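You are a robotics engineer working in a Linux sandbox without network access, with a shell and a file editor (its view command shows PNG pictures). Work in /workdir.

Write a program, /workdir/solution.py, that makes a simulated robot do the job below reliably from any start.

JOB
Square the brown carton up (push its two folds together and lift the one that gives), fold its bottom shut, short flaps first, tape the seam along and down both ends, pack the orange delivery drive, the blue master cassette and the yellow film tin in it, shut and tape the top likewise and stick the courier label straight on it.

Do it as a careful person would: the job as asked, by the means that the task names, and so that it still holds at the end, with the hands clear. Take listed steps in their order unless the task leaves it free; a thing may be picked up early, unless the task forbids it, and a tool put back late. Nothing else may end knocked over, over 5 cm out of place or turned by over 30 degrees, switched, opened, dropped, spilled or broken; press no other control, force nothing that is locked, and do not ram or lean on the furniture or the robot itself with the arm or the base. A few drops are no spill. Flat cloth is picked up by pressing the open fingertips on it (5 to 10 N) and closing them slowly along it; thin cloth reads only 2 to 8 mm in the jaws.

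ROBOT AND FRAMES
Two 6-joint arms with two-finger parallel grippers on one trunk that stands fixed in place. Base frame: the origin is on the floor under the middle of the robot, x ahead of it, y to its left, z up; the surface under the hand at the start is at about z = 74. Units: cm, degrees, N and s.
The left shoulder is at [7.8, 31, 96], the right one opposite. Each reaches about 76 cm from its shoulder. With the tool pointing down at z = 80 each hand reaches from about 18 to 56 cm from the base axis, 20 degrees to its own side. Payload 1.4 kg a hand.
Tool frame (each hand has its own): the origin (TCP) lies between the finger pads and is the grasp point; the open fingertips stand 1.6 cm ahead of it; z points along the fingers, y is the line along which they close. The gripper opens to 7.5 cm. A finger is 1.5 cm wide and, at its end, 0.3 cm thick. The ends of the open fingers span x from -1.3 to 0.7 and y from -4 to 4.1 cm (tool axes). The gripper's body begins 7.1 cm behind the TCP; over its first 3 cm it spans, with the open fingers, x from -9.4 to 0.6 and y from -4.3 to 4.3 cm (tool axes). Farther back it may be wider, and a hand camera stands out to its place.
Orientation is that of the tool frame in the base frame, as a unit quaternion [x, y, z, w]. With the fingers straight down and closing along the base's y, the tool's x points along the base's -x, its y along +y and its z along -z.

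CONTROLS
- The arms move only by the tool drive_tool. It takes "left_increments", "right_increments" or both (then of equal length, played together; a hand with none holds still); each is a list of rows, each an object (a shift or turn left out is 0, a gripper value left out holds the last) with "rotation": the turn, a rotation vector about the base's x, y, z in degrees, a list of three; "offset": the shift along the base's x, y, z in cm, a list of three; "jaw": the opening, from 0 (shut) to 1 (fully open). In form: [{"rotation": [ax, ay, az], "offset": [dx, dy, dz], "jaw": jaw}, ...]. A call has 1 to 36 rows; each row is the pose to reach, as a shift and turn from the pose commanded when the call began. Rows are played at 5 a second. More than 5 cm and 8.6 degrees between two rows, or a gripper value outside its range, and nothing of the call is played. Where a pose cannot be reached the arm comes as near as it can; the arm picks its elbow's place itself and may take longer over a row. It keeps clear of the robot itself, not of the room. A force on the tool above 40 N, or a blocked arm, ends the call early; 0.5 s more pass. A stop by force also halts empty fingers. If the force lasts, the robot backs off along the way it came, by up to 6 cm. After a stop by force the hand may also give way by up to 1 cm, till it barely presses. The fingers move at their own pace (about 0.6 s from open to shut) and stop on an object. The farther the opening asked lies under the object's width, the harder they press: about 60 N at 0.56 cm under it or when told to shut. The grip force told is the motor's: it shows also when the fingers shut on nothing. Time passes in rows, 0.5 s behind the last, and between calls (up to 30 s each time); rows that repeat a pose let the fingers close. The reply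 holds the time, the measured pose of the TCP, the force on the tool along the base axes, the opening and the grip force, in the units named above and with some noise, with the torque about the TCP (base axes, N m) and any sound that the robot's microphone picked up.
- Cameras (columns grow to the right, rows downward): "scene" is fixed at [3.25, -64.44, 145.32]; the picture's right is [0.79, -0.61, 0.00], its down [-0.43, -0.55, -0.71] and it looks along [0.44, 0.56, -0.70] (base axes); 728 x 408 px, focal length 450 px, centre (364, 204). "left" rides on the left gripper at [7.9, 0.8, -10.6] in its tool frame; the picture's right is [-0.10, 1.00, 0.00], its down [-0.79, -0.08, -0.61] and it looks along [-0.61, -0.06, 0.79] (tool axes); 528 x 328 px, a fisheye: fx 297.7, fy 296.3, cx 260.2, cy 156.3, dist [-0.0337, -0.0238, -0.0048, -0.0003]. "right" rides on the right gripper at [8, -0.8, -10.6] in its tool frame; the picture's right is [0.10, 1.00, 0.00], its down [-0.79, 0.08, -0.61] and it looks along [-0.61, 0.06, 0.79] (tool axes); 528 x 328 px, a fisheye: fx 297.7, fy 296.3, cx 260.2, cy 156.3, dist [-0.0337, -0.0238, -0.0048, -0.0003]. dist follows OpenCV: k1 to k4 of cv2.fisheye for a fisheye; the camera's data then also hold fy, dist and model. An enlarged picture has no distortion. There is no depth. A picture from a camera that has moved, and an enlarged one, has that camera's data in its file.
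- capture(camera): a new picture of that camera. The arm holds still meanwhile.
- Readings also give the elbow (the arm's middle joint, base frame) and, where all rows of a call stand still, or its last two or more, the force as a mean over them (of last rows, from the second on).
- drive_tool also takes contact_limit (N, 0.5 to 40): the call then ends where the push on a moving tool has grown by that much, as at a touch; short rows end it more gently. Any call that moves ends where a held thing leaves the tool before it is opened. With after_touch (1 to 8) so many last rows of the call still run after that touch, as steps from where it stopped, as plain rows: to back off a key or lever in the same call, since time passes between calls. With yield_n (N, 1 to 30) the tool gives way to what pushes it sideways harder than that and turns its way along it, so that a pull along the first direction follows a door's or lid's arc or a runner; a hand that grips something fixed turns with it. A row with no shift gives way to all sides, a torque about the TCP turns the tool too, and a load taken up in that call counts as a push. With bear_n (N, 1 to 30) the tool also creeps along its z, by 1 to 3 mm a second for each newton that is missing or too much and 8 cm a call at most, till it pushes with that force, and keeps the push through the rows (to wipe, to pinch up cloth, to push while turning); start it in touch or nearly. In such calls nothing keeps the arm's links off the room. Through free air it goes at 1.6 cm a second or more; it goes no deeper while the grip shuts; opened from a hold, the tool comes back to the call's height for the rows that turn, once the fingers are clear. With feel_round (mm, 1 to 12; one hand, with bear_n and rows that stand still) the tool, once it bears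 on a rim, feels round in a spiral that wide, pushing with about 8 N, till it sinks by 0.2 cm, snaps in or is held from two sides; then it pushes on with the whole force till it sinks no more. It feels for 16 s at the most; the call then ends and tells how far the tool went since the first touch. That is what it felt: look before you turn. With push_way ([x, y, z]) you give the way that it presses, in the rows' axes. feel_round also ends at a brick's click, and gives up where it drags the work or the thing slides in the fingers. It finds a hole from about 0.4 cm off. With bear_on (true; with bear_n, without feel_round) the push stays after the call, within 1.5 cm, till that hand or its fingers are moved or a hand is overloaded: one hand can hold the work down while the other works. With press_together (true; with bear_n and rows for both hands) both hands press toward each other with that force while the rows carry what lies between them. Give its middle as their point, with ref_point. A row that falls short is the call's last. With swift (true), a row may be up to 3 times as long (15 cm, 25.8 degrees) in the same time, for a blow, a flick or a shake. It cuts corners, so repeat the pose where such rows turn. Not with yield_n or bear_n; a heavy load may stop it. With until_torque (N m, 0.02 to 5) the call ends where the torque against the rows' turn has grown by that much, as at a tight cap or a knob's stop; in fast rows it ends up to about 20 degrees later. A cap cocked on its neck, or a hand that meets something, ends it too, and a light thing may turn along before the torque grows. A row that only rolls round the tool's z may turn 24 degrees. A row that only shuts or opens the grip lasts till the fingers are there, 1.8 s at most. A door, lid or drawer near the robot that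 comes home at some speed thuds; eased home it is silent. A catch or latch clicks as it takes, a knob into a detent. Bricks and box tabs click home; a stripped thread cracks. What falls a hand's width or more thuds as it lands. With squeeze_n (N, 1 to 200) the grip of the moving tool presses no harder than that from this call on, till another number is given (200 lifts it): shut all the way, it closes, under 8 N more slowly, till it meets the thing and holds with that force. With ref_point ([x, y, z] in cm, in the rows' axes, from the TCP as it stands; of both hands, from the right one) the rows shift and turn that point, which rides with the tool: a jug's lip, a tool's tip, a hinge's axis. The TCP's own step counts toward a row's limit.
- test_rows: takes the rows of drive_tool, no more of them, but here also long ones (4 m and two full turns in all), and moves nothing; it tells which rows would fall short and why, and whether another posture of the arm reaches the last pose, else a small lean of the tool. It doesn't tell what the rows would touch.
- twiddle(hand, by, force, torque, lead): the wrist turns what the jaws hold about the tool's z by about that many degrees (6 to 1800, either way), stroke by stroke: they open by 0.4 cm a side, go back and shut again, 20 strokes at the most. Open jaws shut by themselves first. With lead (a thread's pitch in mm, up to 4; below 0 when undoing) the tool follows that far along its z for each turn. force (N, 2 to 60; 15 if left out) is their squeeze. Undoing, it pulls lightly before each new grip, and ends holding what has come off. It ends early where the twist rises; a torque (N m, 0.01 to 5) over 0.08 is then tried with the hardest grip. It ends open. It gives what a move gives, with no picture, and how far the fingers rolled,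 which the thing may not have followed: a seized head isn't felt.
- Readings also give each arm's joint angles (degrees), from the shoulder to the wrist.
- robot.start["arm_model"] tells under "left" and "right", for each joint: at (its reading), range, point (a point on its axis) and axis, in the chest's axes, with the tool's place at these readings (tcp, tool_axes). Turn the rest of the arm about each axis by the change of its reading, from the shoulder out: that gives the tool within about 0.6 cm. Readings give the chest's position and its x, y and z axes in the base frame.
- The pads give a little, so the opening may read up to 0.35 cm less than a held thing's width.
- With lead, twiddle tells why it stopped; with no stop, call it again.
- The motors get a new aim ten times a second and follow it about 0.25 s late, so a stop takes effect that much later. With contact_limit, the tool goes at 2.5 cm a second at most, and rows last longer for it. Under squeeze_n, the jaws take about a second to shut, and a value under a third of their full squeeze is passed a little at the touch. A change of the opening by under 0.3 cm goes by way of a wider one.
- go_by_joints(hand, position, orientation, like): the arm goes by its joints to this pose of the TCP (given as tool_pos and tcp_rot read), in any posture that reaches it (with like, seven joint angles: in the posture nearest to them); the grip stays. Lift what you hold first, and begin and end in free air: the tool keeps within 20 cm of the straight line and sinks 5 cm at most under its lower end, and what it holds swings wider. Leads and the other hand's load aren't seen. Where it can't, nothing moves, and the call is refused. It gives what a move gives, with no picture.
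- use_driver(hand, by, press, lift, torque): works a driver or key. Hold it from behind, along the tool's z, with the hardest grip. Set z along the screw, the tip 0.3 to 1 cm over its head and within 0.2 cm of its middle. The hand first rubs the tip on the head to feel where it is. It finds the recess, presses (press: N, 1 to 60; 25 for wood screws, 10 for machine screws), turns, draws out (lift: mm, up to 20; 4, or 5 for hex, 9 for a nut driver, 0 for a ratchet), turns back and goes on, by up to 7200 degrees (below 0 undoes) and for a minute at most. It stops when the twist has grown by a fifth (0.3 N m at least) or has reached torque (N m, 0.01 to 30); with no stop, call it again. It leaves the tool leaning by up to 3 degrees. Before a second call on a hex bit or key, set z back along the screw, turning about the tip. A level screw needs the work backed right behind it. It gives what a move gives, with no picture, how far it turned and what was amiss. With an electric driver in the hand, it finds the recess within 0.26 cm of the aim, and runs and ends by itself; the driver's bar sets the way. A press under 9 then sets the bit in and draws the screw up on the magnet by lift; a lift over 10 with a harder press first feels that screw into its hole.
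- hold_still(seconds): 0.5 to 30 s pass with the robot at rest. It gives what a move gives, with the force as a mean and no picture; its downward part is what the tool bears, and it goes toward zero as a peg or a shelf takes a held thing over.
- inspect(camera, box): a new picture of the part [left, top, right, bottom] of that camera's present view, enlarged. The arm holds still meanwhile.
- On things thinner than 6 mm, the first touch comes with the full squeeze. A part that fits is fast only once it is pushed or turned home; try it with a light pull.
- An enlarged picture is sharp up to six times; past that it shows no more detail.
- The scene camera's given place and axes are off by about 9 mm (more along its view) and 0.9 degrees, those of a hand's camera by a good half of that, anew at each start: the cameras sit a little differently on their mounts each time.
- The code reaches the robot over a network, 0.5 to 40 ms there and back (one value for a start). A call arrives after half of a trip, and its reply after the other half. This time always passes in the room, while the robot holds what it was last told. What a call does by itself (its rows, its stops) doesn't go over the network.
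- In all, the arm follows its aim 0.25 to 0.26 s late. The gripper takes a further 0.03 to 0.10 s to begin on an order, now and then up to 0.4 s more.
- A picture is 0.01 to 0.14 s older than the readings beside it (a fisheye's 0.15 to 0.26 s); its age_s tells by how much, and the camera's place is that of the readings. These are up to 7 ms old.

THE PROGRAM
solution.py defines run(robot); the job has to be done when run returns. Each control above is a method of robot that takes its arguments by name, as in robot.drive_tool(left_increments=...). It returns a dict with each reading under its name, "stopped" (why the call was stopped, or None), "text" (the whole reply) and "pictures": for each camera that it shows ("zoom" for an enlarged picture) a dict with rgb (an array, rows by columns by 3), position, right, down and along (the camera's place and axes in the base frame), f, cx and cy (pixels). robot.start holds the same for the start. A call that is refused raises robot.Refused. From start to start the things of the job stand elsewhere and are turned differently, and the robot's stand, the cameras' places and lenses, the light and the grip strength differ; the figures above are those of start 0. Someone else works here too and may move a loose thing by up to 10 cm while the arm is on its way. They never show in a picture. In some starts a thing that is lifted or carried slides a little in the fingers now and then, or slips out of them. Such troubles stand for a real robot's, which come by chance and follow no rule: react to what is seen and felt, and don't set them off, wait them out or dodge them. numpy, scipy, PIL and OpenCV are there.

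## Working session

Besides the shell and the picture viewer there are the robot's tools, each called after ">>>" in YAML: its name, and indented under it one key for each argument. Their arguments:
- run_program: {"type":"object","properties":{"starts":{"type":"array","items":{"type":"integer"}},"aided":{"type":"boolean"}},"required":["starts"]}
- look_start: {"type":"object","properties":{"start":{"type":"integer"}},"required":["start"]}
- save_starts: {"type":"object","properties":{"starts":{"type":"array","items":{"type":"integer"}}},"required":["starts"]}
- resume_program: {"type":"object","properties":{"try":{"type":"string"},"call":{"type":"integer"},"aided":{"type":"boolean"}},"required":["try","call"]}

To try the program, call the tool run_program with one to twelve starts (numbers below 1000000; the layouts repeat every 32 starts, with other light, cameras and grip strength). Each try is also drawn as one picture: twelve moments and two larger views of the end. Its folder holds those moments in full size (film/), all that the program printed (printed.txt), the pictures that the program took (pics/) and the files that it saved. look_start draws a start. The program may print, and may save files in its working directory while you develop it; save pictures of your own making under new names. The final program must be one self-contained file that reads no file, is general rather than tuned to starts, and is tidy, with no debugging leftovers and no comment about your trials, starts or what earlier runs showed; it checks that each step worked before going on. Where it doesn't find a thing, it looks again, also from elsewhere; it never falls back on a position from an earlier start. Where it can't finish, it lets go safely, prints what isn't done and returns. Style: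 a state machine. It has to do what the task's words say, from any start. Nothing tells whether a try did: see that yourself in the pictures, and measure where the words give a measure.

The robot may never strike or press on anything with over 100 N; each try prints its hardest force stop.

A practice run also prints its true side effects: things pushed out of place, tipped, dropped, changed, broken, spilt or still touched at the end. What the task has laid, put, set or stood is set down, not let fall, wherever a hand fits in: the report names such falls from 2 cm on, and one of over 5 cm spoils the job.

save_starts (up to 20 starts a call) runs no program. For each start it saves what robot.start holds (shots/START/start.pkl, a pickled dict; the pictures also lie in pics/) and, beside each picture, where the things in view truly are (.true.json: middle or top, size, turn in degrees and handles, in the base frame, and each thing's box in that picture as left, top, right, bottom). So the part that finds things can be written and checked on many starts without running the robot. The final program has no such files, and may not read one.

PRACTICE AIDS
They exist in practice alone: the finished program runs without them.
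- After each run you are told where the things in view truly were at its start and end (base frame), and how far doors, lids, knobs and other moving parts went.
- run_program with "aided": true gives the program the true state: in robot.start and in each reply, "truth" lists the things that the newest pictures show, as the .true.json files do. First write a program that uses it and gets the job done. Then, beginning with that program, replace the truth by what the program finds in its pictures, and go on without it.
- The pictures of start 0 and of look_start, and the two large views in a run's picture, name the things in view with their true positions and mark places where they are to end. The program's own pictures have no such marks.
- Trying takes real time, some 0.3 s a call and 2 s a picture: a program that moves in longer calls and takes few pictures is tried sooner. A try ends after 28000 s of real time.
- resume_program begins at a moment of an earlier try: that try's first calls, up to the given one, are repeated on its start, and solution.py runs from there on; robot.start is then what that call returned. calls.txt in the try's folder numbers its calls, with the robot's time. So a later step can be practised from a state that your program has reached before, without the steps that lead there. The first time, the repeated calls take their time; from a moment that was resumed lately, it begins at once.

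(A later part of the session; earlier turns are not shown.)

```bash
cd /workdir && cat src/c_pilot.py && cat src/e_eyes.py
```

```text
# ---------------------------------------------------------------- finding poses and ways that keep clear

class Pilot:
    """Rates poses by the room that they leave, picks among plans, and takes the hands through free air."""

    AMPLE = 1.5
    ELBOW = 38.0  # with the elbow bent less than this, the force reading is wild
    # Balls that fill a hand, in the tool frame: x, y, z, radius, and the share of the opening that adds to y.
    HAND = np.array([(x, side * y, z, radius, side * share)
                     for x, y, z, radius, share in ((-0.3, 0.1, 1.1, 0.6, 0.5), (-1.0, 0.2, -1.2, 1.2, 0.5),
                                                    (-2.0, 0.4, -4.2, 1.8, 0.5), (-4.6, 0.4, -3.2, 1.4, 0.5),
                                                    (-8.0, 0.5, -5.6, 1.6, 0.5), (-1.0, 2.8, -8.7, 1.8, 0),
                                                    (-7.8, 2.8, -8.7, 1.8, 0))
                     for side in (1, -1)]
                    + [(-4.4, 0, -12.5, 3.5, 0), (3.5, 0, -12.2, 1.2, 0), (8.7, 0, -11.6, 2.5, 0)])
    FINGERS = 6  # so many of the balls are the fingers' ends

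    def __init__(self, arms, things):
        self.arms, self.things = arms, things
        self.cargo = {hand: np.empty((0, 4)) for hand in HANDS}  # balls round what a hand carries

    def solids(self, *spared):
        return Solids([part for thing in self.things if thing not in spared and thing.values is not None
                       for part in thing.parts()])

    def balls(self, hand, joints, opening, laden=True):
        """Centres and radii of balls round a hand, its cargo, upper arm, wrist and forearm."""
        pose, points, axes = self.arms.model[hand].chain(joints)
        own = np.vstack([self.HAND[:, :4] + np.outer(self.HAND[:, 4], (0, opening, 0, 0))] + [self.cargo[hand]] * laden)
        elbow = points[2] + 6 * unit(np.cross(points[3] - points[2], axes[2]))
        wrist = points[4] + np.outer((-3.5, 2.0), SIDE[hand] * axes[4])
        centres = np.vstack([pose @ own[:, :3], np.linspace(points[1], points[2], 5)[2:], wrist, np.linspace(points[3], elbow, 4)])
        return centres, np.r_[own[:, 3], 4.5, 4.5, 6.0, 4.0, 4.5, 6.0, 4.0, 4.0, 5.0]

    def busy(self, hand):
        return self.arms.aim[hand].force.any() or len(self.cargo[hand]) > 0

    def margin(self, step, avoid=None, opening=0.0, beside=None):
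        """The least room in cm at a step, to joint limits (at five degrees a cm), the robot, the table and solids.

        `beside` holds the balls of hands that stay where they are.
        """
        rooms, shapes = [], dict(beside or {})
        for hand, pose in step.items():
            model = self.arms.model[hand]
            joints = model.posture(pose)
            centres, radii = self.balls(hand, joints, opening)
            short = np.linalg.norm(centres[:2].mean(0) - pose @ self.HAND[:2, :3].mean(0))
            rooms.append((centres[:, 2] - radii)[self.FINGERS:len(self.HAND)].min() - TABLE + 1.0)
            if avoid:
                rooms.append((avoid.distance(centres) - radii).min())
            ordered = self.arms.strained(hand, joints, pose)
            if pose.force.any():
                centres = self.balls(hand, ordered, opening)[0]
            shapes[hand] = (centres, radii)
            trunk = np.linalg.norm(np.maximum(centres[:, ::2] - (14.2, 84.5), 0), axis=1)
            shoulder = np.linalg.norm(np.maximum(centres - model.points[0], (-99, -99, 4)) - 4 * Z, axis=1) - 5
            pole = np.linalg.norm(centres[:, :2] - (-1.5, 0), axis=1) + 1.5
            rooms += [(np.min([trunk, shoulder, pole], 0) - radii).min() - 1.5,
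                      min(model.room(joints) - 3, model.room(ordered) - 3, min(joints[2], ordered[2]) - self.ELBOW) / 5 - short]
        if len(shapes) == 2:
            rooms.append(self.apart(*shapes.values()))
        return min(rooms)

    @staticmethod
    def apart(first, second):
        distances = np.linalg.norm(first[0][:, None] - second[0], axis=-1)
        return (distances - 1.2 * (first[1][:, None] + second[1])).min()

    def choose(self, plan, avoid=None, opening=0.0, **ranges):
        """The values, early in their ranges, with which plan(**values) gives steps with ample room; and that room."""
        best = (-math.inf, None, None)
        beside = {hand: self.balls(hand, self.arms.joints(hand), self.arms.width(hand)) for hand in HANDS if self.busy(hand)}
        for ranks in sorted(itertools.product(*(range(len(values)) for values in ranges.values())), key=sum):
            cost, room = 0.08 * sum(ranks), self.AMPLE
            if room - cost <= best[0]:
                break
            choice = {name: values[rank] for (name, values), rank in zip(ranges.items(), ranks)}
            for step in plan(**choice):
                room = min(room, self.margin(step, avoid, opening, beside))
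                if room - cost <= best[0]:
                    break
            else:
                best = (room - cost, choice, room)
        return best[1:]

    def steps(self, plan, *rooms, **ranges):
        """The steps of the plan with the values that choose() picks."""
        return plan(**self.choose(plan, *rooms, **ranges)[0])

    def pair(self, plan, *rooms, **ranges):
        """Steps for both hands together, each with the values that suit it."""
        return together(*(self.steps(plan, *rooms, hand=[hand], **ranges) for hand in HANDS))

    def way(self, hand, places, goal, opening):
        """Poses from a hand's place to the goal that keep clear of the things and the other arm; and the room lacking."""
        arms, model, other = self.arms, self.arms.model[hand], OTHER[hand]
        begin, avoid = places[hand].shifted(NOTHING), self.solids()
        beside = self.balls(other, arms.model[other].solve(places[other])[0], arms.width(other))

        def room(pose):
            return self.margin({hand: pose}, avoid, opening, {other: beside})

        def ladder(pose):
            rungs = np.array([model.solve(pose.shifted(3 * k * Z), 6.0 if k else 3.0)[0] for k in range(10)])
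            rungs[1:, 2] = np.maximum(rungs[1:, 2], self.ELBOW + 8)
            return rungs

        ends = [(pose.p, room(pose) - 0.3) for pose in (begin, goal)]
        ups, downs, rise = ladder(begin), ladder(goal), round((goal.p[2] - begin.p[2]) / 3)
        routes = []
        for up, down in {(0, 0), (1, 1), (3, 0), (0, 3), *((k + max(rise, 0), k + max(-rise, 0)) for k in (0, 1, 2, 4, 6))}:
            first, last = ups[:up + 1], downs[:down + 1][::-1]
            for shoulder, elbow in ((0, 0), (-15, 0), (-25, 22)):
                middle = (first[-1] + last[0]) / 2 + (0, shoulder, elbow, 0, 0, 0)
                routes.append(np.vstack([first, middle, last]))
        best = (math.inf, None, None)
        for knots in sorted(routes, key=lambda knots: np.abs(np.diff(knots, axis=0)).max(1).sum()):
            legs = np.abs(np.diff(knots, axis=0)).max(1)
            cost, poses = 0.01 * legs.sum(), []
            for joints in np.vstack([np.linspace(a, b, int(leg / 5) + 2)[1:] for a, b, leg in zip(knots, knots[1:], legs)]):
                if cost >= best[0]:
                    break
                poses.append(model.chain(joints)[0])
                wanted = min(2.0, *(least + 0.3 * np.linalg.norm(poses[-1].p - end) for end, least in ends))
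                cost += max(0.0, wanted - room(poses[-1])) ** 2
            if cost < best[0]:
                best = (cost, poses[:-1] + [goal], cost - 0.01 * legs.sum())
        return best[1], best[2] + max(0.0, -self.apart(self.balls(hand, downs[0], opening), beside)) ** 2

    def go(self, step, jaws=None, speed=22.0):
        """Take the hands to a step through free air, one after the other; an idle hand makes way if it has to."""
        arms, jaws = self.arms, jaws or {}
        orders = [list(order) for order in itertools.permutations(step.items())]
        orders += [[(other, self.parked(other)), *order] for order in orders for other in [OTHER[order[0][0]]]
                   if not self.busy(other)]
        best = (math.inf, None)
        for order in orders:
            places, legs, lack = dict(arms.aim), [], 0.0
            for hand, goal in order:
                if hand in jaws or (places[hand].gap(goal) > (0.1, 0.5)).any():
                    poses, lacking = self.way(hand, places, goal, max(arms.width(hand), jaws.get(hand, 0)))
                    places[hand], lack = goal, lack + lacking
                    legs.append((hand, poses))
            best = min(best, (lack, legs), key=lambda option: option[0])
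            if lack < 0.5:
                break
        for hand, poses in best[1]:
            arms.move(*({hand: pose} for pose in poses), speed=speed, spin=41, jaws={hand: jaws[hand]} if hand in jaws else {})

    @staticmethod
    def parked(hand):
        return finger(hand, (34, 36 * SIDE[hand], 95), 15)

    def park(self, *hands):
        self.go({hand: self.parked(hand) for hand in hands or HANDS})

    def outward(self, hand, point):
        """The heading from a hand's shoulder to a point."""
        return heading(point - self.arms.model[hand].points[0])

    def reach(self, hand, points):
        """The level distance from a hand's shoulder to points."""
        return np.linalg.norm((points - self.arms.model[hand].points[0])[..., :2], axis=-1)
# ---------------------------------------------------------------- finding things

def finger_parts(opening):
    """The fingers as the hand's camera sees them, in the tool frame."""
    sections = ((1.6, 0.3, 0.17, -0.7), (0.9, 0.5, 0.28, -1.4), (-2, 0.6, 0.8, -3.2), (-5, 0.65, 2.05, -5.1), (-6.3, 0.65, 2.25, -6.1))
    rings = np.array([[(front, thick, z), (back, 0, z), (front, 0.4 * thick, z)] for z, front, thick, back in sections]) + opening / 2 * Y
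    return [np.vstack(some) * (1, side, 1) for side in (1, -1) for some in (rings[:3], rings[2:])]


class Eyes:
    """Takes pictures and finds the things in them."""

    # How far off things may be: an arm's joints, its seat's shift and tilt, and its camera's turn; the scene camera's pose.
    FIXES = {**dict.fromkeys(HANDS, (0.5, 0.8, 0.5, 3, 2, 3, 1.2, 0.6, 0.6, 0.4, 1.2, 0.4, 0.4, 0.4)),
             "scene": (0.7, 0.7, 0.7, 0.5, 0.5, 0.5)}
    CELL = 0.5
    MAP = np.stack(np.meshgrid(np.arange(16, 100, CELL), np.arange(-80, 65, CELL), TABLE, indexing="ij"), -1)[:, :, 0]

    def __init__(self, arms, pilot):
        self.arms, self.pilot = arms, pilot
        self.mount = {}  # each camera's pose, a hand's in its tool frame
        self.fixes = {camera: np.zeros(len(spread)) for camera, spread in self.FIXES.items()}
        self.front = None  # x of the table's front edge
        self.worktop = self.bare = None  # on the map: where the job's things may lie, and the distance to other things

    # ---- pictures

    def view(self, camera, picture):
        """A picture just taken, with the camera where the calibration puts it and the robot's own parts marked."""
        arms, view = self.arms, View.of(picture, (0.2, 0.2) if camera == "scene" else (0.15, 0.35))
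        view.camera = camera
        if camera in HANDS:
            fingers = finger_parts(max(arms.width(camera), 0))
            view.pose = self.mount.get(camera) or arms.read_pose(camera).inv() @ view.pose
            view.seen[int(view.project(vec(0.6, 0, -5.8))[1]):] = 0
            sighting = Sighting(view, {"dark": range(4)})
            if camera not in self.mount:
                sighting.spread = np.repeat((0.35, 0.2), 3)
                refine([sighting], lambda _: fingers, vec(0), np.eye(1), (25, 18, 14, 10, 7, 5, 4, 3))
            view.seen &= 1 - cv2.dilate(sighting.silhouette(fingers, range(4), sighting.shift)[0], np.ones((11, 11), np.uint8))
            view.pose, view.angles = sighting.camera(sighting.shift), arms.joints(camera) - arms.model[camera].bias
        self.mount.setdefault(camera, view.pose)
        self.place(view)
        for hand in set(HANDS) - {camera}:
            centres, radii = self.pilot.balls(hand, arms.joints(hand), arms.width(hand), laden=False)
            links = np.vstack([np.linspace(end, centres[-1], 9) for end in (arms.model[hand].points[0], centres[-4])])
            view.hide(np.vstack([centres, links]), np.r_[radii + 1.8, [5.0] * len(links)])
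        return view

    def place(self, view):
        """Set a view's pose by the calibration; returns how it shifts and turns with each of its camera's fixes."""
        fixes, mount = self.fixes[view.camera], self.mount[view.camera]
        if view.camera not in HANDS:
            view.pose = Pose(mount.p + fixes[:3], from_rotvec(fixes[3:]) @ mount.R)
            return np.eye(6)
        model = self.arms.model[view.camera]
        model.bias = fixes[:6].copy()
        model.seat = placing(model.points[0], model.points[0] + fixes[6:9], from_rotvec([*fixes[9:11], 0]))
        tool, points, axes = model.chain(view.angles + model.bias)
        view.pose = tool @ Pose(R=from_rotvec(fixes[11:])) @ mount
        points, axes = np.vstack([points, points[[0, 0]], [tool.p] * 3]), np.vstack([axes, X, Y, tool.R.T])
        return np.insert(np.hstack([np.radians(np.cross(axes, view.pose.p - points)), axes]), 6, np.eye(3, 6), 0).T

    def look(self, cameras):
        self.arms.rest()
        return [self.view(camera, self.arms.robot.capture(camera=camera)["pictures"][camera]) for camera in cameras]

    def lookout(self, targets, radius, aside=0, lean=10):
        """Take the hands to where their cameras see the targets past the open fingers, and take their pictures."""
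        pilot, step, distance = self.pilot, {}, 22 + 0.9 * radius

        def plan(hand, yaw, pitch, share):
            sight = vec(8.0, 0, -10.6) + share * distance * turn(Y, -np.clip(20 + radius, 25, 34)) @ Z
            axes = turn(Z, pilot.outward(hand, targets[hand]) - SIDE[hand] * yaw) @ turn(Y, -pitch) @ DOWN
            return [{**step, hand: placing(sight, targets[hand], axes)}]

        for hand in targets:
            (step,) = pilot.steps(plan, pilot.solids(), OPENING, hand=[hand], share=(1.0, 0.85, 1.2, 1.45),
                                  yaw=sorted(range(-60, 61, 15), key=lambda yaw: abs(yaw - aside)),
                                  pitch=sorted(range(-20, 41, 10), key=lambda pitch: abs(pitch - lean)))
        pilot.go(step, dict.fromkeys(targets, OPENING))
        return self.look(targets)

    def mosaic(self, views, colour, height):
        """On the map, from -1 to 1, how well the views agree on a colour at a height over the table."""
        grid, votes, weights = self.MAP + height * Z, 0.0, 0.0
        for view in views:
            sharpness = (view.focal[0] / np.linalg.norm(grid - view.pose.p, axis=-1) / view.doubt[0]) ** 2
            votes = votes + sharpness * view.sample(grid, view.colour(colour))
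            weights = weights + sharpness * view.sample(grid, view.seen.astype(np.float32))
        return votes / (weights + 3.0)

    # ---- finding one thing

    def search(self, thing, views, allowed, rest):
        """The values, with x and y where the map allows, at which a thing's patches match the views best from above."""
        parts = thing.parts([0, 0, 0, *rest])
        count = int((np.linalg.norm(np.vstack(parts)[:, :2], axis=1).max() + 3) / self.CELL)
        steps = np.arange(-count, count + 1) * self.CELL
        grid = slab(steps, steps, [0]).reshape(len(steps), len(steps), 3)
        layers, taken = [], np.False_
        for colour, chosen in reversed(thing.patches.items()):
            columns = Solids([np.vstack([parts[k] * (1, 1, 0) + z * Z for z in (-99, 99)]) for k in chosen])
            distance = columns.distance(grid)
            inside, ring = distance < 0, (distance > 1) & (distance < 3) & (colour != "pale")
            template = (inside & ~taken) / (inside & ~taken).sum() - 0.5 * ring / max(ring.sum(), 1)
            layers.append((self.mosaic(views, colour, parts[chosen[0]][:, 2].max() - TABLE), template))
            taken = inside | taken
        best = (-math.inf, None)
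        for yaw in thing.YAWS:
            spin = cv2.getRotationMatrix2D((count, count), yaw, 1)
            scores = sum(cv2.filter2D(votes, -1, cv2.warpAffine(template, spin, template.shape), borderType=cv2.BORDER_CONSTANT)
                         for votes, template in layers) + 9 * allowed
            if scores.max() > best[0]:
                best = (scores.max(), vec(*self.MAP.reshape(-1, 3)[scores.argmax(), :2], yaw, *rest))
        return best[1]

    @staticmethod
    def sightings(thing, views, values, spare=3.0, detail=10):
        middle, radius = thing.bounds(values)
        cuts = [view.facing(middle, radius + spare, int(detail * min(radius + spare, 20))) for view in views]
        return [Sighting(cut, thing.patches) for cut in cuts if cut.seen.mean() > 0.25]

    def fit(self, thing, views, guess):
        """The share of a thing's outline that agrees with the views near a guess, and its values there."""
        size, rough = len(guess), self.sightings(thing, views, guess, 6.0, 3)
        guess = climb(lambda tried: sum(sighting.cover(parts, sighting.shift) for parts in [thing.parts(tried)] for sighting in rough),
                      np.array(guess, float), np.diag((0.4, 0.4, 2.5, 2.5)[:size]))
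        sightings = self.sightings(thing, views, guess)
        ties = np.diag(1 / vec(3, 3, 15, 10)[:size])
        return refine(sightings, thing.parts, guess, ties, (10, 7, 5, 4, 3))[::-1] if sightings else (0.0, guess)

    def measure(self, thing, views, allowed=None):
        """Bring a thing's values up to date from the views, searching near it or where allowed; tells if they show it."""
        fits = [self.fit(thing, views, thing.values)]
        if fits[0][0] < 0.75:
            if allowed is None:
                allowed = np.linalg.norm(self.MAP - thing.frame.p, axis=-1) < 14
            fits += [self.fit(thing, views, self.search(thing, views, allowed, rest)) for rest in thing.variants()]
        share, values = max(fits, key=lambda fit: fit[0])
        if share > 0.4:
            thing.values = values
        return share > 0.4

    def locate(self, thing, hands=HANDS):
        """Look at a thing, from other sides and over the whole table if need be; returns the views that show it."""
        for aside, lean, wider in ((0, 10, 0), (35, 0, 8), (-35, 20, 8), (0, 0, 4), (20, 25, 0)):
            if wider == 4:
                thing.values = self.search(thing, self.look_round(), self.worktop, thing.values[3:])
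            middle, radius = thing.bounds()
            views = self.lookout(dict.fromkeys(hands, middle), radius + wider, aside, lean)
            if len(hands) > 1 or wider:
                views += self.look(["scene"])
            if self.measure(thing, views) and np.linalg.norm(thing.bounds()[0] - middle) < 4 + wider:
                return views
        raise Trouble(f"the {thing.name} was not found")

    @staticmethod
    def find_label(views, frame):
        """How well the colourless label stands out from the carton near a frame, from -1 to 1, and its yaw in the frame."""
        grid = sheet(12, 8)
        template = np.clip(4 * (np.abs(grid) - (5, 2.8, 1)).max(-1), -1, 1)
        colours = [(2 * ramp(view.strength, 0.2, 0.4) - 1) * view.seen for view in views]

        def match(values):
            points = frame @ Pose((*values[:2], 0), turn(Z, values[2])) @ grid
            return np.mean([template * view.sample(points, colour) for view, colour in zip(views, colours)])

        values = climb(match, np.zeros(3), np.diag((0.15, 0.15, 0.7)))
        return match(values), values[2]

    # ---- the first look round

    def look_round(self):
        return (self.lookout({"left": vec(54, 30, TABLE), "right": vec(52, -42, TABLE)}, 24, lean=5) + self.look(["scene"]) +
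                self.lookout({"left": vec(60, 12, TABLE), "right": vec(56, -8, TABLE)}, 28, lean=10))

    def calibrate(self, carton, views):
        """Find the flat carton and the errors of the arms and cameras together; returns the share of outline that agrees."""
        for first in (True, False):
            parts, (middle, _) = carton.parts(), carton.bounds()
            sightings, levers, ties = [], [], [np.diag(1 / np.concatenate([(9, 9, 30), *self.FIXES.values()]))]
            for view in views:
                lever = np.hstack([np.zeros((6, 3))] + [self.place(view) if camera == view.camera else np.zeros((6, len(fixes)))
                                                        for camera, fixes in self.fixes.items()])
                if view.camera in HANDS:  # the fingertips lie near where they are read
                    to_tool = view.pose.R @ self.mount[view.camera].inv().p
                    ties.append((lever[:3] + np.cross(np.radians(lever[3:]), to_tool, axis=0)) / 1.2)
                whole = Sighting(view, carton.patches)
                shift = climb(lambda tried: whole.cover(parts, tried), np.zeros(6), np.eye(6)[3:]) if first else np.zeros(6)
                sighting = Sighting(view.facing(view.pose @ (whole.camera(shift).inv() @ middle), 24, 220), carton.patches)
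                sighting.shift, sighting.spread = shift, sighting.spread * (1.0 if first else 0.4)
                sightings.append(sighting)
                levers.append(lever)
            values, share = refine(sightings, lambda tried: carton.parts([*tried[:3], carton.FLAT]),
                                   np.r_[carton.values[:3], -np.concatenate(list(self.fixes.values()))], np.vstack(ties),
                                   (25, 18, 14, 10, 7, 5) if first else (10, 7, 5, 4, 3), levers)
            carton.values[:3] = values[:3]
            for fixes, change in zip(self.fixes.values(), np.split(values[3:], (14, 28))):
                fixes += change
        return share

    def survey(self, carton, others):
        """Find the carton and calibrate on it; then map the table and find the other things roughly."""
        arms = self.arms
        views = [] if self.mount else [self.view(camera, picture) for camera, picture in arms.robot.start["pictures"].items()]
        views += self.look_round()
        carton.values = self.search(carton, views, self.MAP[..., 0] < 66, [carton.FLAT])
        close = []
        for aside, lean in ((0, 5), (45, -10), (40, 30), (-40, 30), (-45, -5)):
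            close += self.lookout(dict.fromkeys(HANDS, carton.bounds()[0]), 16, aside, lean)
        if self.calibrate(carton, close + [view for view in views if view.camera == "scene"]) < 0.55:
            self.fixes = {camera: 0 * fixes for camera, fixes in self.fixes.items()}
            raise Trouble("the flat carton was not found")
        views += close
        for view in views:
            self.place(view)
        arms.aim = {hand: arms.pose(hand) for hand in HANDS}
        pale, (x, y, _) = self.mosaic(views, "pale", 0), np.moveaxis(self.MAP, -1, 0)
        self.front = x[np.argmax((pale > 0.2).mean(1) > 0.25), 0]
        self.worktop = (x > self.front) & (x < self.front + 48) & (y < 40)
        for thing in others:
            thing.values = self.search(thing, views, self.worktop, [])
        known = (self.pilot.solids().distance(self.MAP + 0.5 * Z) < 5) & self.worktop
        bare = cv2.medianBlur(((pale > -0.3) & (x > self.front) | known).astype(np.uint8), 9)
        self.bare = cv2.distanceTransform(bare, cv2.DIST_L2, 5) * self.CELL

    def bare_table(self, points):
        """How far points are from the table's edges and from what lies on it besides the job's things."""
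        cells = np.clip(np.round((points - self.MAP[0, 0])[..., :2] / self.CELL).astype(int), 0, np.subtract(self.bare.shape, 1))
        return self.bare[cells[..., 0], cells[..., 1]]
```

```bash
cd /workdir && cat exp/a2.py && cat tools/ed.py && cat tools/logs.sh && cat tools/play.py | head -80 && ls runs | tail -30
```

```text
# whole job with real vision; logs errors against the truth (if aided)
import functools, builtins
def instrument(job,s):
    E=job.eyes; aided=bool(s.T); inner=E.measure; fit=E.fit; F=[]
    def f(*a): r=fit(*a); F.append(r); return r
    def measure(t,views,*a):
        F.clear(); ok=inner(t,views,*a); sh,v=max(F,key=lambda r:r[0]); e=0*v
        if aided:
            try: e=v-true_values(s.T,s.fresh,t); e[2]=wrap(e[2],180)*(t.name!='film tin')
            except Exception: pass
        if not ok or sh<.5 or (abs(e)>vec(2.5,1.5,5,6,15)[:len(e)]).any(): log('  #%d see %s %s %.2f err %s'%(s.n,t.name.split()[-1],'' if ok else 'NO',sh,f1(e)))
        print(s.n,t.name,'%.2f'%sh,f1(e),file=open('shares.txt','a'))
        return ok
    E.measure,E.fit=measure,f
    sight=Taper.sight
    def logged(self,*views):
        before=self.lid; sight(self,*views); log('  #%d sight shift %.1f roller'%(s.n,(before.inv()@self.lid.p)[1]),f1(self.roller())); aided and status(job,'  ')
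    Taper.sight=logged; check=Taper.check
    Taper.check=staticmethod(lambda u,n,w:(log('  #%d'%s.n,w,''.join('.x'[int(k)] for k in u)),check(u,n,w)))
    fl=E.find_label; E.find_label=lambda *a:(lambda r:(log('  #%d label %.2f skew %.1f'%(s.n,*r)),r)[1])(fl(*a))
    ar=View.area; View.area=lambda v,c,*a:(lambda r:(print(s.n,'area',c,'%.1f'%r,file=open('shares.txt','a')),r)[1])(ar(v,c,*a))
    pu=job.arms.push
    def push(*a):
        import sys; r=pu(*a)
        if sys._getframe(1).f_code.co_name=='feel': print(s.n,'feel',f1(r),file=open('shares.txt','a'))
        return r
    job.arms.push=push
    globals()['print']=lambda *a,**k: builtins.print(*a,**k) if 'file' in k else (log('!! #%d'%s.n,*a),aided and ':' in str(a[0]) and 'Not done' not in a[0] and status(job,'  '))
    def wrapstate(name):
        g=getattr(job,name)
        @functools.wraps(g)
        def state():
            t0=time.process_time(); nxt=g()
            if aided: status(job,'== %s'%name)
            else: log('#%d t%.0f == %s'%(s.n,job.arms.reading['t'],name))
            snapshot(job,nxt and nxt.__name__); s.save()
            if name=='plan': log('  front %.0f flat'%E.front,f1(job.flat_place.p[:2],0),'tape',f1(job.tape_place.p[:2],0),'%.0f'%heading(job.tape_place.R[:,0]),'pack',f1(job.pack_place.p[:2],0),'%.0f'%heading(job.pack_place.R[:,0]))
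            if name=='look_inside' and aided and not job.unpacked:
                B,_=true_box(s.T,s.fresh); log('  ',[f1(B.inv()@s.T[TRUE_NAME[t.name]]['centre'])+' t%.0f'%s.T[TRUE_NAME[t.name]]['tilt'] for t in job.items if t not in job.unpacked])
            if name in OPT.get('v','').split(','): snap(s,job.carton.bounds()[0],18)
            return None if name==OPT.get('u') else nxt
        setattr(job,name,state)
    for n in STATES: 
        if hasattr(job,n): wrapstate(n)
    if 'r' in OPT:
        left=[int(OPT['r'])]; rec=job.recover
        def recover(*a):
            left[0]-=1
            if left[0]<0: snap(s,job.carton.bounds()[0],25); return False
            return rec(*a)
        job.recover=recover
STATES='survey turn_gun plan clear lay_out square_up stand_up short_flaps long_flaps take_gun tape lay_gun_down check_tape turn_over pack look_inside take_label stick_label check_label tidy'.split()
def main(s):
    job=Job(s); instrument(job,s); trace_moves(job,OPT.get('t','').split(','))
    if s.saved: name=restore(job,s.saved); job.survey=getattr(job,OPT.get('s') or name)
    job.run(); log('cpu %.0f'%time.process_time())
def sub(f,a,b):
    f=__import__('glob').glob('/workdir/src/%s_*.py'%f)[0] if len(f)==1 else f
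    s=open(f).read(); assert s.count(a)==1,(f,a[:60],s.count(a)); open(f,'w').write(s.replace(a,b))
def between(f,a,b,new):
    """replace from the start of a up to (not including) b"""
    f=__import__('glob').glob('/workdir/src/%s_*.py'%f)[0] if len(f)==1 else f
    s=open(f).read(); assert s.count(a)==1,(f,a,s.count(a)); i=s.index(a); j=s.index(b,i+len(a)) if b else len(s); open(f,'w').write(s[:i]+new+s[j:])
#!/bin/bash
# logs.sh [run] [grep -v pattern]: logs of all starts of a run
cd /workdir; r=${1:-$(ls runs | tail -1 | cut -c1-3)}; date +%H:%M
for d in runs/${r}_*; do echo "--- $d"; grep -v -E "${2:-^$}" $d/log.txt | cut -c1-190; done
exec(open('/workdir/tools/lib.py').read())
class Play:
    """A recorded run: views by call number."""
    def __init__(s,run,st):
        s.key=(run,st); s.rec=load_rec(s.key); s.start=dict(s.rec[0]['reply']); d=rundir(s.key)
        s.start['pictures']={c:dict(p,rgb=cv2.imread(next(f for f in (d+'/my/000_%s.png'%c,d+'/pics/000_%s.png'%c,'/workdir/shots/%d/pics/000_%s.png'%(st,c)) if os.path.exists(f)))[:,:,::-1].copy()) for c,p in s.start['pictures'].items()}
        s.job=Job(s); s.E=s.job.eyes; s.A=s.job.arms; s.first=[s.E.view(c,p) for c,p in s.start['pictures'].items()]
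        s.shots=[k for k,r in s.rec.items() if r['name'] in('capture','inspect')]; s.at=0
    def view(s,k):
        s.A.reading=next(s.rec[j]['reply'] for j in range(k,-1,-1) if j in s.rec and 'left_tool_pos' in s.rec[j]['reply'])
        return s.E.view(s.rec[k]['args']['camera'],load_pic(s.key,k,s.rec))
    def truth(s,thing,k=9999):
        T=truth_upto(s.rec,k); T['label0']=next(truth_of(r)['courier label'] for r in s.rec.values() if 'courier label' in truth_of(r))
        return true_values(T,set(truth_of(s.rec[k])) if k in s.rec else T,thing)
    def state(s,k):
        s.exact=True; return restore(s.job,next(s.rec[j]['state'] for j in range(k,-1,-1) if j in s.rec and 'state' in s.rec[j]))
    def feed(s):
        def look(cams):
            out=[s.view(k) for k in s.shots[s.at:s.at+len(cams)]]; s.at+=len(cams); return out
        s.E.look=look; s.job.pilot.go=lambda *a,**k:None
def show(s,parts,txt='',size=200):
    V=s.view; im=V.rgb[:,:,::-1].copy(); im[V.seen==0]//=2; k=size/im.shape[0]; im=cv2.resize(im,None,fx=k,fy=k,interpolation=cv2.INTER_AREA)
    for (_,ch),col in zip(s.patches,((0,255,0),(255,0,255))):
        m=cv2.resize(s.silhouette(parts,ch,s.shift)[0],im.shape[1::-1]); cv2.drawContours(im,cv2.findContours(m,cv2.RETR_LIST,cv2.CHAIN_APPROX_NONE)[0],-1,col,1)
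    cv2.putText(im,txt,(2,12),0,.45,(0,255,255)); return im
KEEP=[]; _refine=refine
def refine(sightings,shape,*a,**k):
    r=_refine(sightings,shape,*a,**k); KEEP.append((sightings,shape(r[0]),r[1])); return r
def trace(run,st,a,b,k0=None):
    P=Play(run,st); P.state(k0 or b); P.T={}
    for k in range(a,b+1):
        r=P.rec.get(k)
        if not r or r['name']!='drive_tool': continue
        P.A.reading=r['reply']; P.n=k; P.T=truth_upto(P.rec,k); P.fresh=set(truth_of(r)); y=r['reply']
        print('#%d n%d'%(k,max(len(r['args'].get(h+'_increments',[])) for h in HANDS)),*['%s %s F%s'%(h[0],f1(P.A.tip(h)-74*Z),f1(y[h+'_force'],0)) for h in HANDS],Spy.carton(P),y.get('heard') or '')
def guntrace(run,st,a,b):
    P=Play(run,st); P.state(b)
    for k in range(a,b+1):
        r=P.rec.get(k)
        if not r or r['name']!='drive_tool' or 'red tape gun' not in truth_of(r): continue
        A=P.A; A.reading=r['reply']; T=truth_upto(P.rec,k); g=T['red tape gun']; c=np.array(g['centre']); E=A.pose('right')@Gun.TAPING_HOLD.inv()
        B,_=true_box(T); B=Pose(B.p+4.98*Z,turn(Z,wrap(heading(B.R[:,0])-30,180)+30)); d=E.R.T@(c-g['handles'][0])
        R=Rotation.align_vectors([unit(c-g['handles'][0])],[E.R@unit(vec(9.35,1.75,0))])[0].as_matrix()@E.R
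        print('#%d'%k,'read',f1(B.inv()@(E@Gun.ROLLER)),'true',f1(B.inv()@(c+R@vec(14.1,-5,0))),'handle',f1(E.inv()@g['handles'][0]),'dir %.1f %.1f'%(heading(d)-10.6,heading(d[::2])),'w%.2f'%A.width('right'),'g%.0f'%r['reply']['right_grip_force'],r['reply'].get('heard') or '')
068_start3
068_start4
068_start6
068_start7
068_start9
069_start1
070_start1
071_start0
071_start1
071_start10
071_start3
071_start4
071_start6
071_start7
071_start9
072_start6
073_start9
074_start32
074_start33
074_start34
074_start35
074_start36
074_start37
074_start38
074_start39
074_start40
074_start41
074_start42
074_start43
075_start38
```

```bash
cd /workdir && cat tools/pp.py && for s in 33 37 43; do echo == $s; grep -v LACK runs/074_start$s/log.txt | tail -42 | cut -c1-170; done
```

```text
# pp.py run starts: pop attempts
import sys,re
exec(open('/workdir/tools/play.py').read())
run=int(sys.argv[1])
for st in map(int,sys.argv[2:]):
    P=Play(run,st); out=[]
    for k0 in map(int,re.findall(r'#(\d+) t\d+ == lay_out',open(rundir((run,st))+'/log.txt').read())):
        P.state(k0); prev=None
        for k in range(k0+1,k0+12):
            r=P.rec.get(k)
            if not r or r['name']!='drive_tool': continue
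            P.A.reading=r['reply']; B,th=true_box(truth_upto(P.rec,k),set(truth_of(r)))
            l,rt=P.A.tip('left'),P.A.tip('right'); F=level(*B.p[:2],heading(B.R[:,0])-90).inv()
            if prev and rt[2]>79: print(st,k,prev,'-> roll %.0f'%math.degrees(math.asin(B.R[2,0]))); break
            if rt[2]<75.5: prev='w%.2f L%s R%s Fy %.0f %.0f tilt %.0f'%(P.A.width('right'),f1(F@l),f1(F@rt),P.A.push('left')[1],P.A.push('right')[1],math.degrees(math.asin(P.A.pose('right').R[1,2])))
== 33
#261 t361 == check_tape L[0.6,3.4,7.3] F0,0,-0 w0.0|  box 43.7,-5.7,85.4 y63 r0 p180 th87 bot 103/104/90/90 top 0/0/1/-1
#276 t389 == turn_over L[0.9,3.0,10.1] F-1,0,1 w0.0|  box 44.6,-5.6,79.0 y-89 r0 p-0 th87 bot 102/103/90?/90 top 0/1/1/1
#307 t439 == pack L[4.3,-1.5,9.6] F-0,1,1 w6.7|  box 37.5,2.2,79.0 y-40 r0 p0 th87 bot 94/103?/90?/90? top 0/1/0/1
#317 t450 == look_inside L[1.1,10.3,9.6] F-0,-0,-0 w7.5| R[-15.5,1.1,10.5] F-0,-0,1 w7.5|  box 37.5,2.1,79.0 y-40 r0 p-0 th87 bot 94?/102?/90?/90? top 0/1/0/1
#334 t476 == pack L[-4.7,-1.4,9.6] F1,0,1 w6.6|  box 37.4,2.2,79.0 y-40 r0 p0 th87 bot 94/102?/90?/90? top 0/1/0/1
#344 t486 == look_inside L[0.9,10.2,10.0] F0,-0,-2 w7.5| R[-16.1,1.2,10.3] F-1,-0,2 w7.5|  box 37.4,2.2,79.0 y-40 r-0 p0 th87 bot 94/99/90?/90? top 0/1/0/1
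#361 t521 == pack L[3.3,-1.8,9.6] F-0,0,1 w6.3|  box 37.4,2.2,79.0 y-40 r-0 p0 th87 bot 94/96/90?/90? top 0/1/0/1
#371 t531 == look_inside L[0.9,10.1,9.5] F-0,-0,0 w7.5| R[-15.7,1.0,10.3] F-1,-0,3 w7.5|  box 37.4,2.2,79.0 y-40 r0 p-0 th87 bot 94?/96?/90?/90 top 0/1/0/1
   ['3.6,-1.2,-2.8 t8', '-5.2,-1.3,-2.6 t6', '-0.0,-1.5,-0.6 t4']
#383 t553 == short_flaps L[0.5,9.6,9.7] F0,-0,-1 w7.5| R[-16.4,1.2,10.6] F-0,0,1 w7.5|  box 37.5,3.3,79.0 y-37 r0 p0 th87 bot 90/96?/90?/90? top 61/95/0/-1
#404 t588 == long_flaps L[-3.8,5.8,-0.8] F1,-2,-22 w3.6| R[1.0,-7.7,5.7] F-0,-1,0 w0.0|  box 41.3,-5.3,79.0 y-108 r0 p0 th87 bot 89/96?/90?/90 top 61/95/0/4
#407 t591 == turn_gun L[-3.8,5.8,-0.8] F1,-2,-23 w3.6|  box 41.3,-5.3,79.0 y-108 r0 p0 th87 bot 89/96?/90/90 top 61/95/0/4
#414 t603 == take_gun L[-3.9,5.8,-0.8] F1,-2,-23 w3.6|  true 28.5,-28.0,1.7 a90|  box 41.3,-5.3,79.0 y-108 r0 p0 th87 bot 89/96?/90/90 top 61/95/0/4
  #421 sight shift -0.3 roller 8.6,0.6,3.1
#421 t616    L[-3.8,5.8,-0.7] F1,-2,-23 w3.6| R[10.8,1.7,3.2] F-0.1,-0.3,-0.4 w2.2|  true 10.8,1.8,2.5 a8|  box 41.2,-5.4,79.0 y-108 r0 p-0 th87 bot 89?/96?/90/90 top 61/
  #432 on the far end .....
!! #432 tape: the tape did not take on the far end
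#432 t626    L[-3.9,6.4,-0.8] F1,-1,-23 w3.6| R[10.4,4.7,-0.3] F-5.4,-0.7,0.4 w2.2|  true 11.4,4.4,-1.2 a2|  box 39.5,-6.4,79.0 y-118 r0 p0 th87 bot 89?/96?/90/90 top 61/
#478 t708 == long_flaps L[-5.5,3.4,-7.0] F-1,0,-4 w3.6| R[6.7,-9.6,5.9] F-0,-3,2 w0.0|  box 37.4,-2.2,79.0 y-113 r0 p0 th87 bot 89/89?/90?/90 top 61/154/0/-1
#481 t711 == turn_gun L[-5.5,3.4,-7.0] F-1,0,-4 w3.6|  box 37.4,-2.2,79.0 y-113 r0 p0 th87 bot 89/89?/90/90 top 61/154/0/-1
#488 t722 == take_gun L[-5.5,3.4,-7.0] F-1,0,-4 w3.6|  true 35.8,-26.7,1.7 a90|  box 37.4,-2.1,79.0 y-113 r0 p-0 th87 bot 89/89?/90/90 top 61/154/0/-1
!! #495 tape: the tape gun's roller does not show over the seam
#495 t735    L[-4.6,3.4,-7.1] F-1,0,-4 w3.6| R[17.2,0.1,3.2] F-0.1,-0.3,-0.4 w2.2|  true 17.4,-0.1,2.5 a9|  box 36.4,-1.8,79.0 y-114 r0 p0 th87 bot 89/89?/90/90 top 61/14
  ROOM -2.0 carry.plan {'hand': 'right', 'pitch': 15, 'tilt': 60}
  #524 right hand out of reach, approached as far as the arm can: row 8 (row 8: the arm would meet the robot's body; short by 1.3 cm and 5.0 degrees)
!! #524 long_flaps: a pose was out of reach
#524 t778    L[0.4,10.6,-5.8] F-0,0,0 w0.0| R[0.6,-12.5,-3.0] F-0,-0,0 w0.0|  box 34.5,-0.5,79.0 y-116 r-0 p0 th87 bot 89?/89?/90?/90? top 61/95/0/-1
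  ROOM -15.8 carry.plan {'hand': 'left', 'pitch': 15, 'tilt': 50}
  ROOM -26.7 carry.plan {'hand': 'right', 'pitch': 15, 'tilt': 50}
  #545 left hand out of reach, approached as far as the arm can: row 5 (row 5: the arm would meet the other arm; short by 1.6 cm and 9.0 degrees)
!! #545 short_flaps: a pose was out of reach
#545 t806    L[-8.7,4.8,10.0] F0,0,-0 w0.0| R[-0.4,-13.5,12.4] F-0,-0,0 w7.5|  box 34.6,-0.5,79.0 y-116 r0 p0 th87 bot 89/89?/90?/90 top 61/95/0/-1
  #547 right hand out of reach, approached as far as the arm can: row 3 (row 3: the arm would meet the other arm; short by 0.9 cm and 0.0 degrees)
!! #547 recover: a pose was out of reach
#547 t808    L[-8.7,4.8,10.0] F0,0,-0 w0.0| R[-0.5,-13.7,15.4] F-0,-0,0 w7.5|  box 34.6,-0.5,79.0 y-116 r0 p0 th87 bot 89/89?/90?/90 top 61/95/0/-1
  ROOM -15.8 carry.plan {'hand': 'left', 'pitch': 15, 'tilt': 50}
  ROOM -26.7 carry.plan {'hand': 'right', 'pitch': 15, 'tilt': 50}
  #560 left hand out of reach, approached as far as the arm can: row 4 (row 4: the arm would meet the other arm; short by 0.7 cm and 4.0 degrees)
!! #560 short_flaps: a pose was out of reach
#560 t825    L[-9.1,4.5,10.3] F0,0,-0 w0.0| R[-0.3,-13.3,12.2] F0,-0,0 w7.5|  box 34.6,-0.5,79.0 y-116 r0 p0 th87 bot 89/89?/90?/90 top 61/95/0/-1
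!! #561 Not done: short_flaps and the steps after it.
cpu 67
== 37
#193 t257 == take_gun L[-5.4,0.7,-0.5] F0,0,-21 w3.6|  true 32.2,-19.2,-5.0 a90|  box 44.2,-4.8,85.4 y62 r-0 p180 th87 bot 103/103/90/90 top 0/0/9/-2
  #199 sight shift -0.6 roller 8.7,0.7,3.3
#199 t267    L[-5.4,0.7,-0.5] F0,0,-21 w3.6| R[9.0,0.3,3.4] F0.0,0.4,-1.0 w2.2|  true 8.6,1.2,3.1 a9|  box 44.2,-4.8,85.3 y62 r-0 p180 th87 bot 103/103/90/90 top 0/0/9/-2
  #210 on the far end .x..x
  #221 on the flaps ..xx
  #231 along the seam .xxxxxxx
  #251 heard: snap
  #252 on the near end x.x...x.
#253 t327 == tape L[1.2,4.6,4.4] F-0,-0,-1 w0.0| R[-16.2,0.3,-3.7] F0.2,-0.1,-0.5 w2.2|  true -16.2,0.9,-4.4 a33|  box 44.3,-4.6,85.4 y62 r0 p180 th87 bot 100/101/90/90 t
#259 t344 == lay_gun_down  box 44.3,-4.6,85.4 y62 r0 p180 th87 bot 100/101/90?/90 top 0/0/6/0
#269 t359 == check_tape L[0.2,3.1,7.1] F-0,0,0 w0.0| R[-7.7,-14.3,4.1] F0,-0,-0 w7.5|  box 44.3,-4.6,85.4 y62 r0 p180 th87 bot 100/101/90/90 top 0/0/6/0
#284 t390 == turn_over L[0.4,2.8,10.8] F0,-0,-1 w0.0| R[-14.3,-9.6,10.6] F0,-0,0 w7.5|  box 45.0,-4.6,79.0 y-91 r-0 p0 th87 bot 100/101/90/90 top 0/1/6/1
#315 t433 == pack L[3.5,-1.1,9.5] F0,-0,1 w6.7|  box 38.5,2.3,79.0 y-31 r0 p0 th87 bot 93/101?/90/90 top 0/1/3/1
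#325 t442 == look_inside L[2.3,14.0,13.5] F-0,-0,0 w7.5| R[-16.3,3.9,10.7] F-0,-0,0 w7.5|  box 38.5,2.3,79.0 y-31 r0 p0 th87 bot 93/100?/90?/90 top 0/1/3/1
#342 t467 == pack L[-5.4,-1.4,9.7] F0,0,1 w6.6|  box 38.4,2.4,79.0 y-32 r0 p0 th87 bot 93/100?/90?/90 top 0/1/3/1
#352 t476 == look_inside L[2.2,13.9,13.4] F0,0,1 w7.5| R[-16.2,3.9,10.7] F-0,-0,1 w7.5|  box 38.4,2.4,79.0 y-32 r0 p0 th87 bot 93/97?/90?/90 top 0/1/3/1
#369 t501 == pack L[2.6,-1.2,9.6] F-0,0,1 w6.3|  box 38.4,2.4,79.0 y-32 r0 p0 th87 bot 93/97?/90/90 top 0/1/3/1
#379 t510 == look_inside L[2.1,13.9,13.4] F-0,0,1 w7.5| R[-16.3,3.6,10.7] F-0,-0,0 w7.5|  box 38.4,2.4,79.0 y-32 r0 p0 th87 bot 93/97?/90?/90 top 0/1/3/1
   ['3.3,-1.0,-2.9 t8', '-5.8,-1.6,-2.7 t7', '0.7,-1.3,-1.4 t8']
  #386 heard: thud
  #392 see carton NO 0.16 err -0.6,-3.6,-51.2,36.6
  #399 see carton NO 0.22 err -0.5,1.0,-0.1,-18.5
  #407 see carton NO 0.36 err -1.8,-1.5,-0.5,-11.0
  ROOM -13.0 .lookout.plan {'hand': 'left', 'share': 1.0, 'yaw': 0, 'pitch': 40}
  ROOM -13.0 .lookout.plan {'hand': 'right', 'share': 1.0, 'yaw': 0, 'pitch': 10}
  #426 see carton NO 0.30 err 45.4,-69.2,-0.2,28.0
  ROOM -17.3 .lookout.plan {'hand': 'left', 'share': 1.0, 'yaw': 0, 'pitch': 40}
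  ROOM -17.3 .lookout.plan {'hand': 'right', 'share': 1.0, 'yaw': 15, 'pitch': 20}
  #433 see carton NO 0.13 err 47.2,-69.0,-89.4,-20.8
!! #433 short_flaps: the carton was not found
#433 t578     box 24.1,5.9,78.4 y0 r0 p-10 th87 bot 89?/92?/90?/90? top 0/0/3/2?
  #438 left hand out of reach, approached as far as the arm can: row 3 (row 3: joint 3 at its end (1 is at the shoulder); short by 1.1 cm and 0.0 degrees)
!! #438 recover: a pose was out of reach
#438 t585     box 24.1,5.9,78.4 y0 r0 p-10 th87 bot 89?/92?/90?/90? top 0/0/4/2?
  #442 left hand out of reach, approached as far as the arm can: row 1 (row 1: joint 3 at its end (1 is at the shoulder); short by 1.2 cm and 1.0 degrees)
!! #442 recover: a pose was out of reach
#442 t589     box 24.1,5.9,78.4 y0 r0 p-10 th87 bot 89?/92?/90?/90? top 0/0/4/2?
  #445 left hand out of reach, approached as far as the arm can: row 1 (row 1: joint 3 at its end (1 is at the shoulder); short by 1.2 cm and 1.0 degrees)
!! #445 recover: a pose was out of reach
#445 t592     box 24.1,5.9,78.4 y0 r0 p-10 th87 bot 89?/92?/90?/90? top 0/0/4/2?
!! #445 Not done: short_flaps and the steps after it.
cpu 52
== 43
  front 16 flat 44,-3 tape 44,-5 -28 pack 38,3 60
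#92 t109 == clear  box 39.9,-21.6,74.6 y-14 r0 p90 th2
#109 t130 == lay_out  box 45.9,-9.8,74.6 y-1 r0 p90 th2
!! #131 square_up: the carton did not open
#131 t161    L[16.7,18.0,-3.8] F0,0,-0 w7.5|  box 45.8,-12.7,74.6 y1 r0 p90 th2
#161 t192 == lay_out  box 45.2,-9.9,74.6 y-0 r0 p90 th2
!! #183 square_up: the carton did not open
#183 t224    L[16.7,18.1,-3.7] F-0,-0,0 w7.5|  box 45.2,-12.4,74.6 y1 r0 p90 th2
#213 t255 == lay_out  box 45.2,-9.9,74.6 y-1 r0 p90 th2
#230 t284 == square_up R[-10.6,18.1,-12.2] F-0,-2,0 w7.5|  box 45.2,-9.6,78.8 y-1 r-0 p90 th43
  #243 see carton  0.56 err 0.2,0.4,-1.0,8.9
#243 t312 == stand_up L[11.4,12.0,8.2] F0,-0,0 w7.5| R[-10.8,15.5,8.4] F0,-1,-1 w7.5|  box 43.5,-1.3,85.4 y6 r0 p-180 th83 bot 44/31/-2/0 top 0/0/6/0
  #255 see carton  0.54 err -0.0,1.6,-0.6,17.0
#255 t331 == short_flaps L[12.8,13.1,8.3] F1,-0,2 w7.5| R[-10.1,15.0,8.7] F0,-0,-0 w7.5|  box 43.4,-1.1,85.4 y4 r-0 p-180 th87 bot 107/107/-1/-1 top 0/0/6/0
#276 t368 == long_flaps L[-5.9,0.5,-0.7] F0,0,-21 w3.6| R[0.4,-9.7,6.0] F-0,0,0 w0.0|  box 46.3,-5.6,85.3 y62 r0 p180 th87 bot 104/104/90/90 top 0/0/11/-2
#279 t371 == turn_gun L[-5.9,0.5,-0.7] F0,0,-21 w3.6|  box 46.3,-5.6,85.3 y62 r0 p180 th87 bot 104/104/90/90 top 0/0/11/-2
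#286 t383 == take_gun L[-5.9,0.5,-0.7] F0,0,-21 w3.6|  true 32.6,-20.7,-4.7 a92|  box 46.3,-5.6,85.3 y62 r0 p180 th87 bot 104/104/90/90 top 0/0/11/-2
  #292 sight shift -1.1 roller 8.8,1.3,3.6
#292 t395    L[-5.9,0.5,-0.7] F0,0,-21 w3.6| R[8.6,1.0,3.7] F-0.0,0.3,-1.5 w2.2|  true 8.7,2.1,2.4 a8|  box 46.3,-5.6,85.3 y62 r0 p180 th87 bot 103/103/90/90 top 0/0/11/-
  #303 on the far end ..x.x
  #317 on the flaps ..xx
  #327 along the seam .xxxxxxx
!! #343 tape: the tape gun is held up
#343 t450    L[-0.0,2.5,-0.7] F-0,0,-20 w0.0| R[-12.6,-1.1,-0.3] F4.7,3.3,-6.4 w2.2|  true -11.8,0.1,-0.8 a58|  box 46.4,-5.3,85.4 y63 r0 p180 th87 bot 101/102/90/90 top 
  #348 heard: snap
#380 t525 == long_flaps L[-7.0,0.2,-0.6] F2,1,-23 w3.6| R[-0.1,-10.3,6.0] F-0,1,-0 w0.0|  box 44.5,-4.9,85.4 y64 r-0 p180 th87 bot 100/101/90/90 top 0/0/8/0
#383 t528 == turn_gun L[-7.0,0.2,-0.6] F2,1,-23 w3.6|  box 44.5,-5.0,85.4 y63 r-0 p180 th87 bot 100/101/90/90 top 0/0/8/0
#390 t539 == take_gun L[-7.0,0.2,-0.6] F2,1,-23 w3.6|  true 34.8,-20.6,-5.1 a90|  box 44.5,-4.9,85.4 y64 r-0 p180 th87 bot 100/101/90/90 top 0/0/8/0
  #393 stopped: stopped in row 13 (right hand): the held thing left the tool; the commanded pose is now the measured one
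  #393 heard: thud
!! #393 tape: stopped in row 13 (right hand): the held thing left the tool; the commanded pose is now the measured one
#393 t544    L[-6.1,0.0,0.5] F-0,-0,0 w3.6| R[10.7,-4.1,14.4] F-0.5,1.8,-3.7 w0.0|  box 44.7,-5.0,85.4 y64 r-0 p180 th87 bot 100/101/90/90 top 0/0/6/0
#416 t579 == long_flaps L[-7.1,-0.2,-0.6] F2,1,-23 w3.6| R[-0.3,-10.2,5.3] F-0,-5,3 w0.0|  box 44.5,-5.0,85.4 y63 r0 p180 th87 bot 100/100/90/90 top 0/0/5/1
  #419 see gun NO 0.39 err -3.5,-0.4,-3.4
  #424 see gun NO 0.23 err -4.9,0.9,1.1
  #429 see gun NO 0.15 err -4.3,-30.6,-19.4
  #446 see gun NO 0.00 err -30.3,18.7,67.5
  #449 see gun NO 0.00 err -58.3,23.5,-85.0
!! #449 take_gun: the tape gun was not found
#449 t616     box 44.6,-4.7,85.4 y62 r0 p180 th87 bot 99/100/90/90 top 0/0/5/1
!! #450 Not done: take_gun and the steps after it.
cpu 63
```

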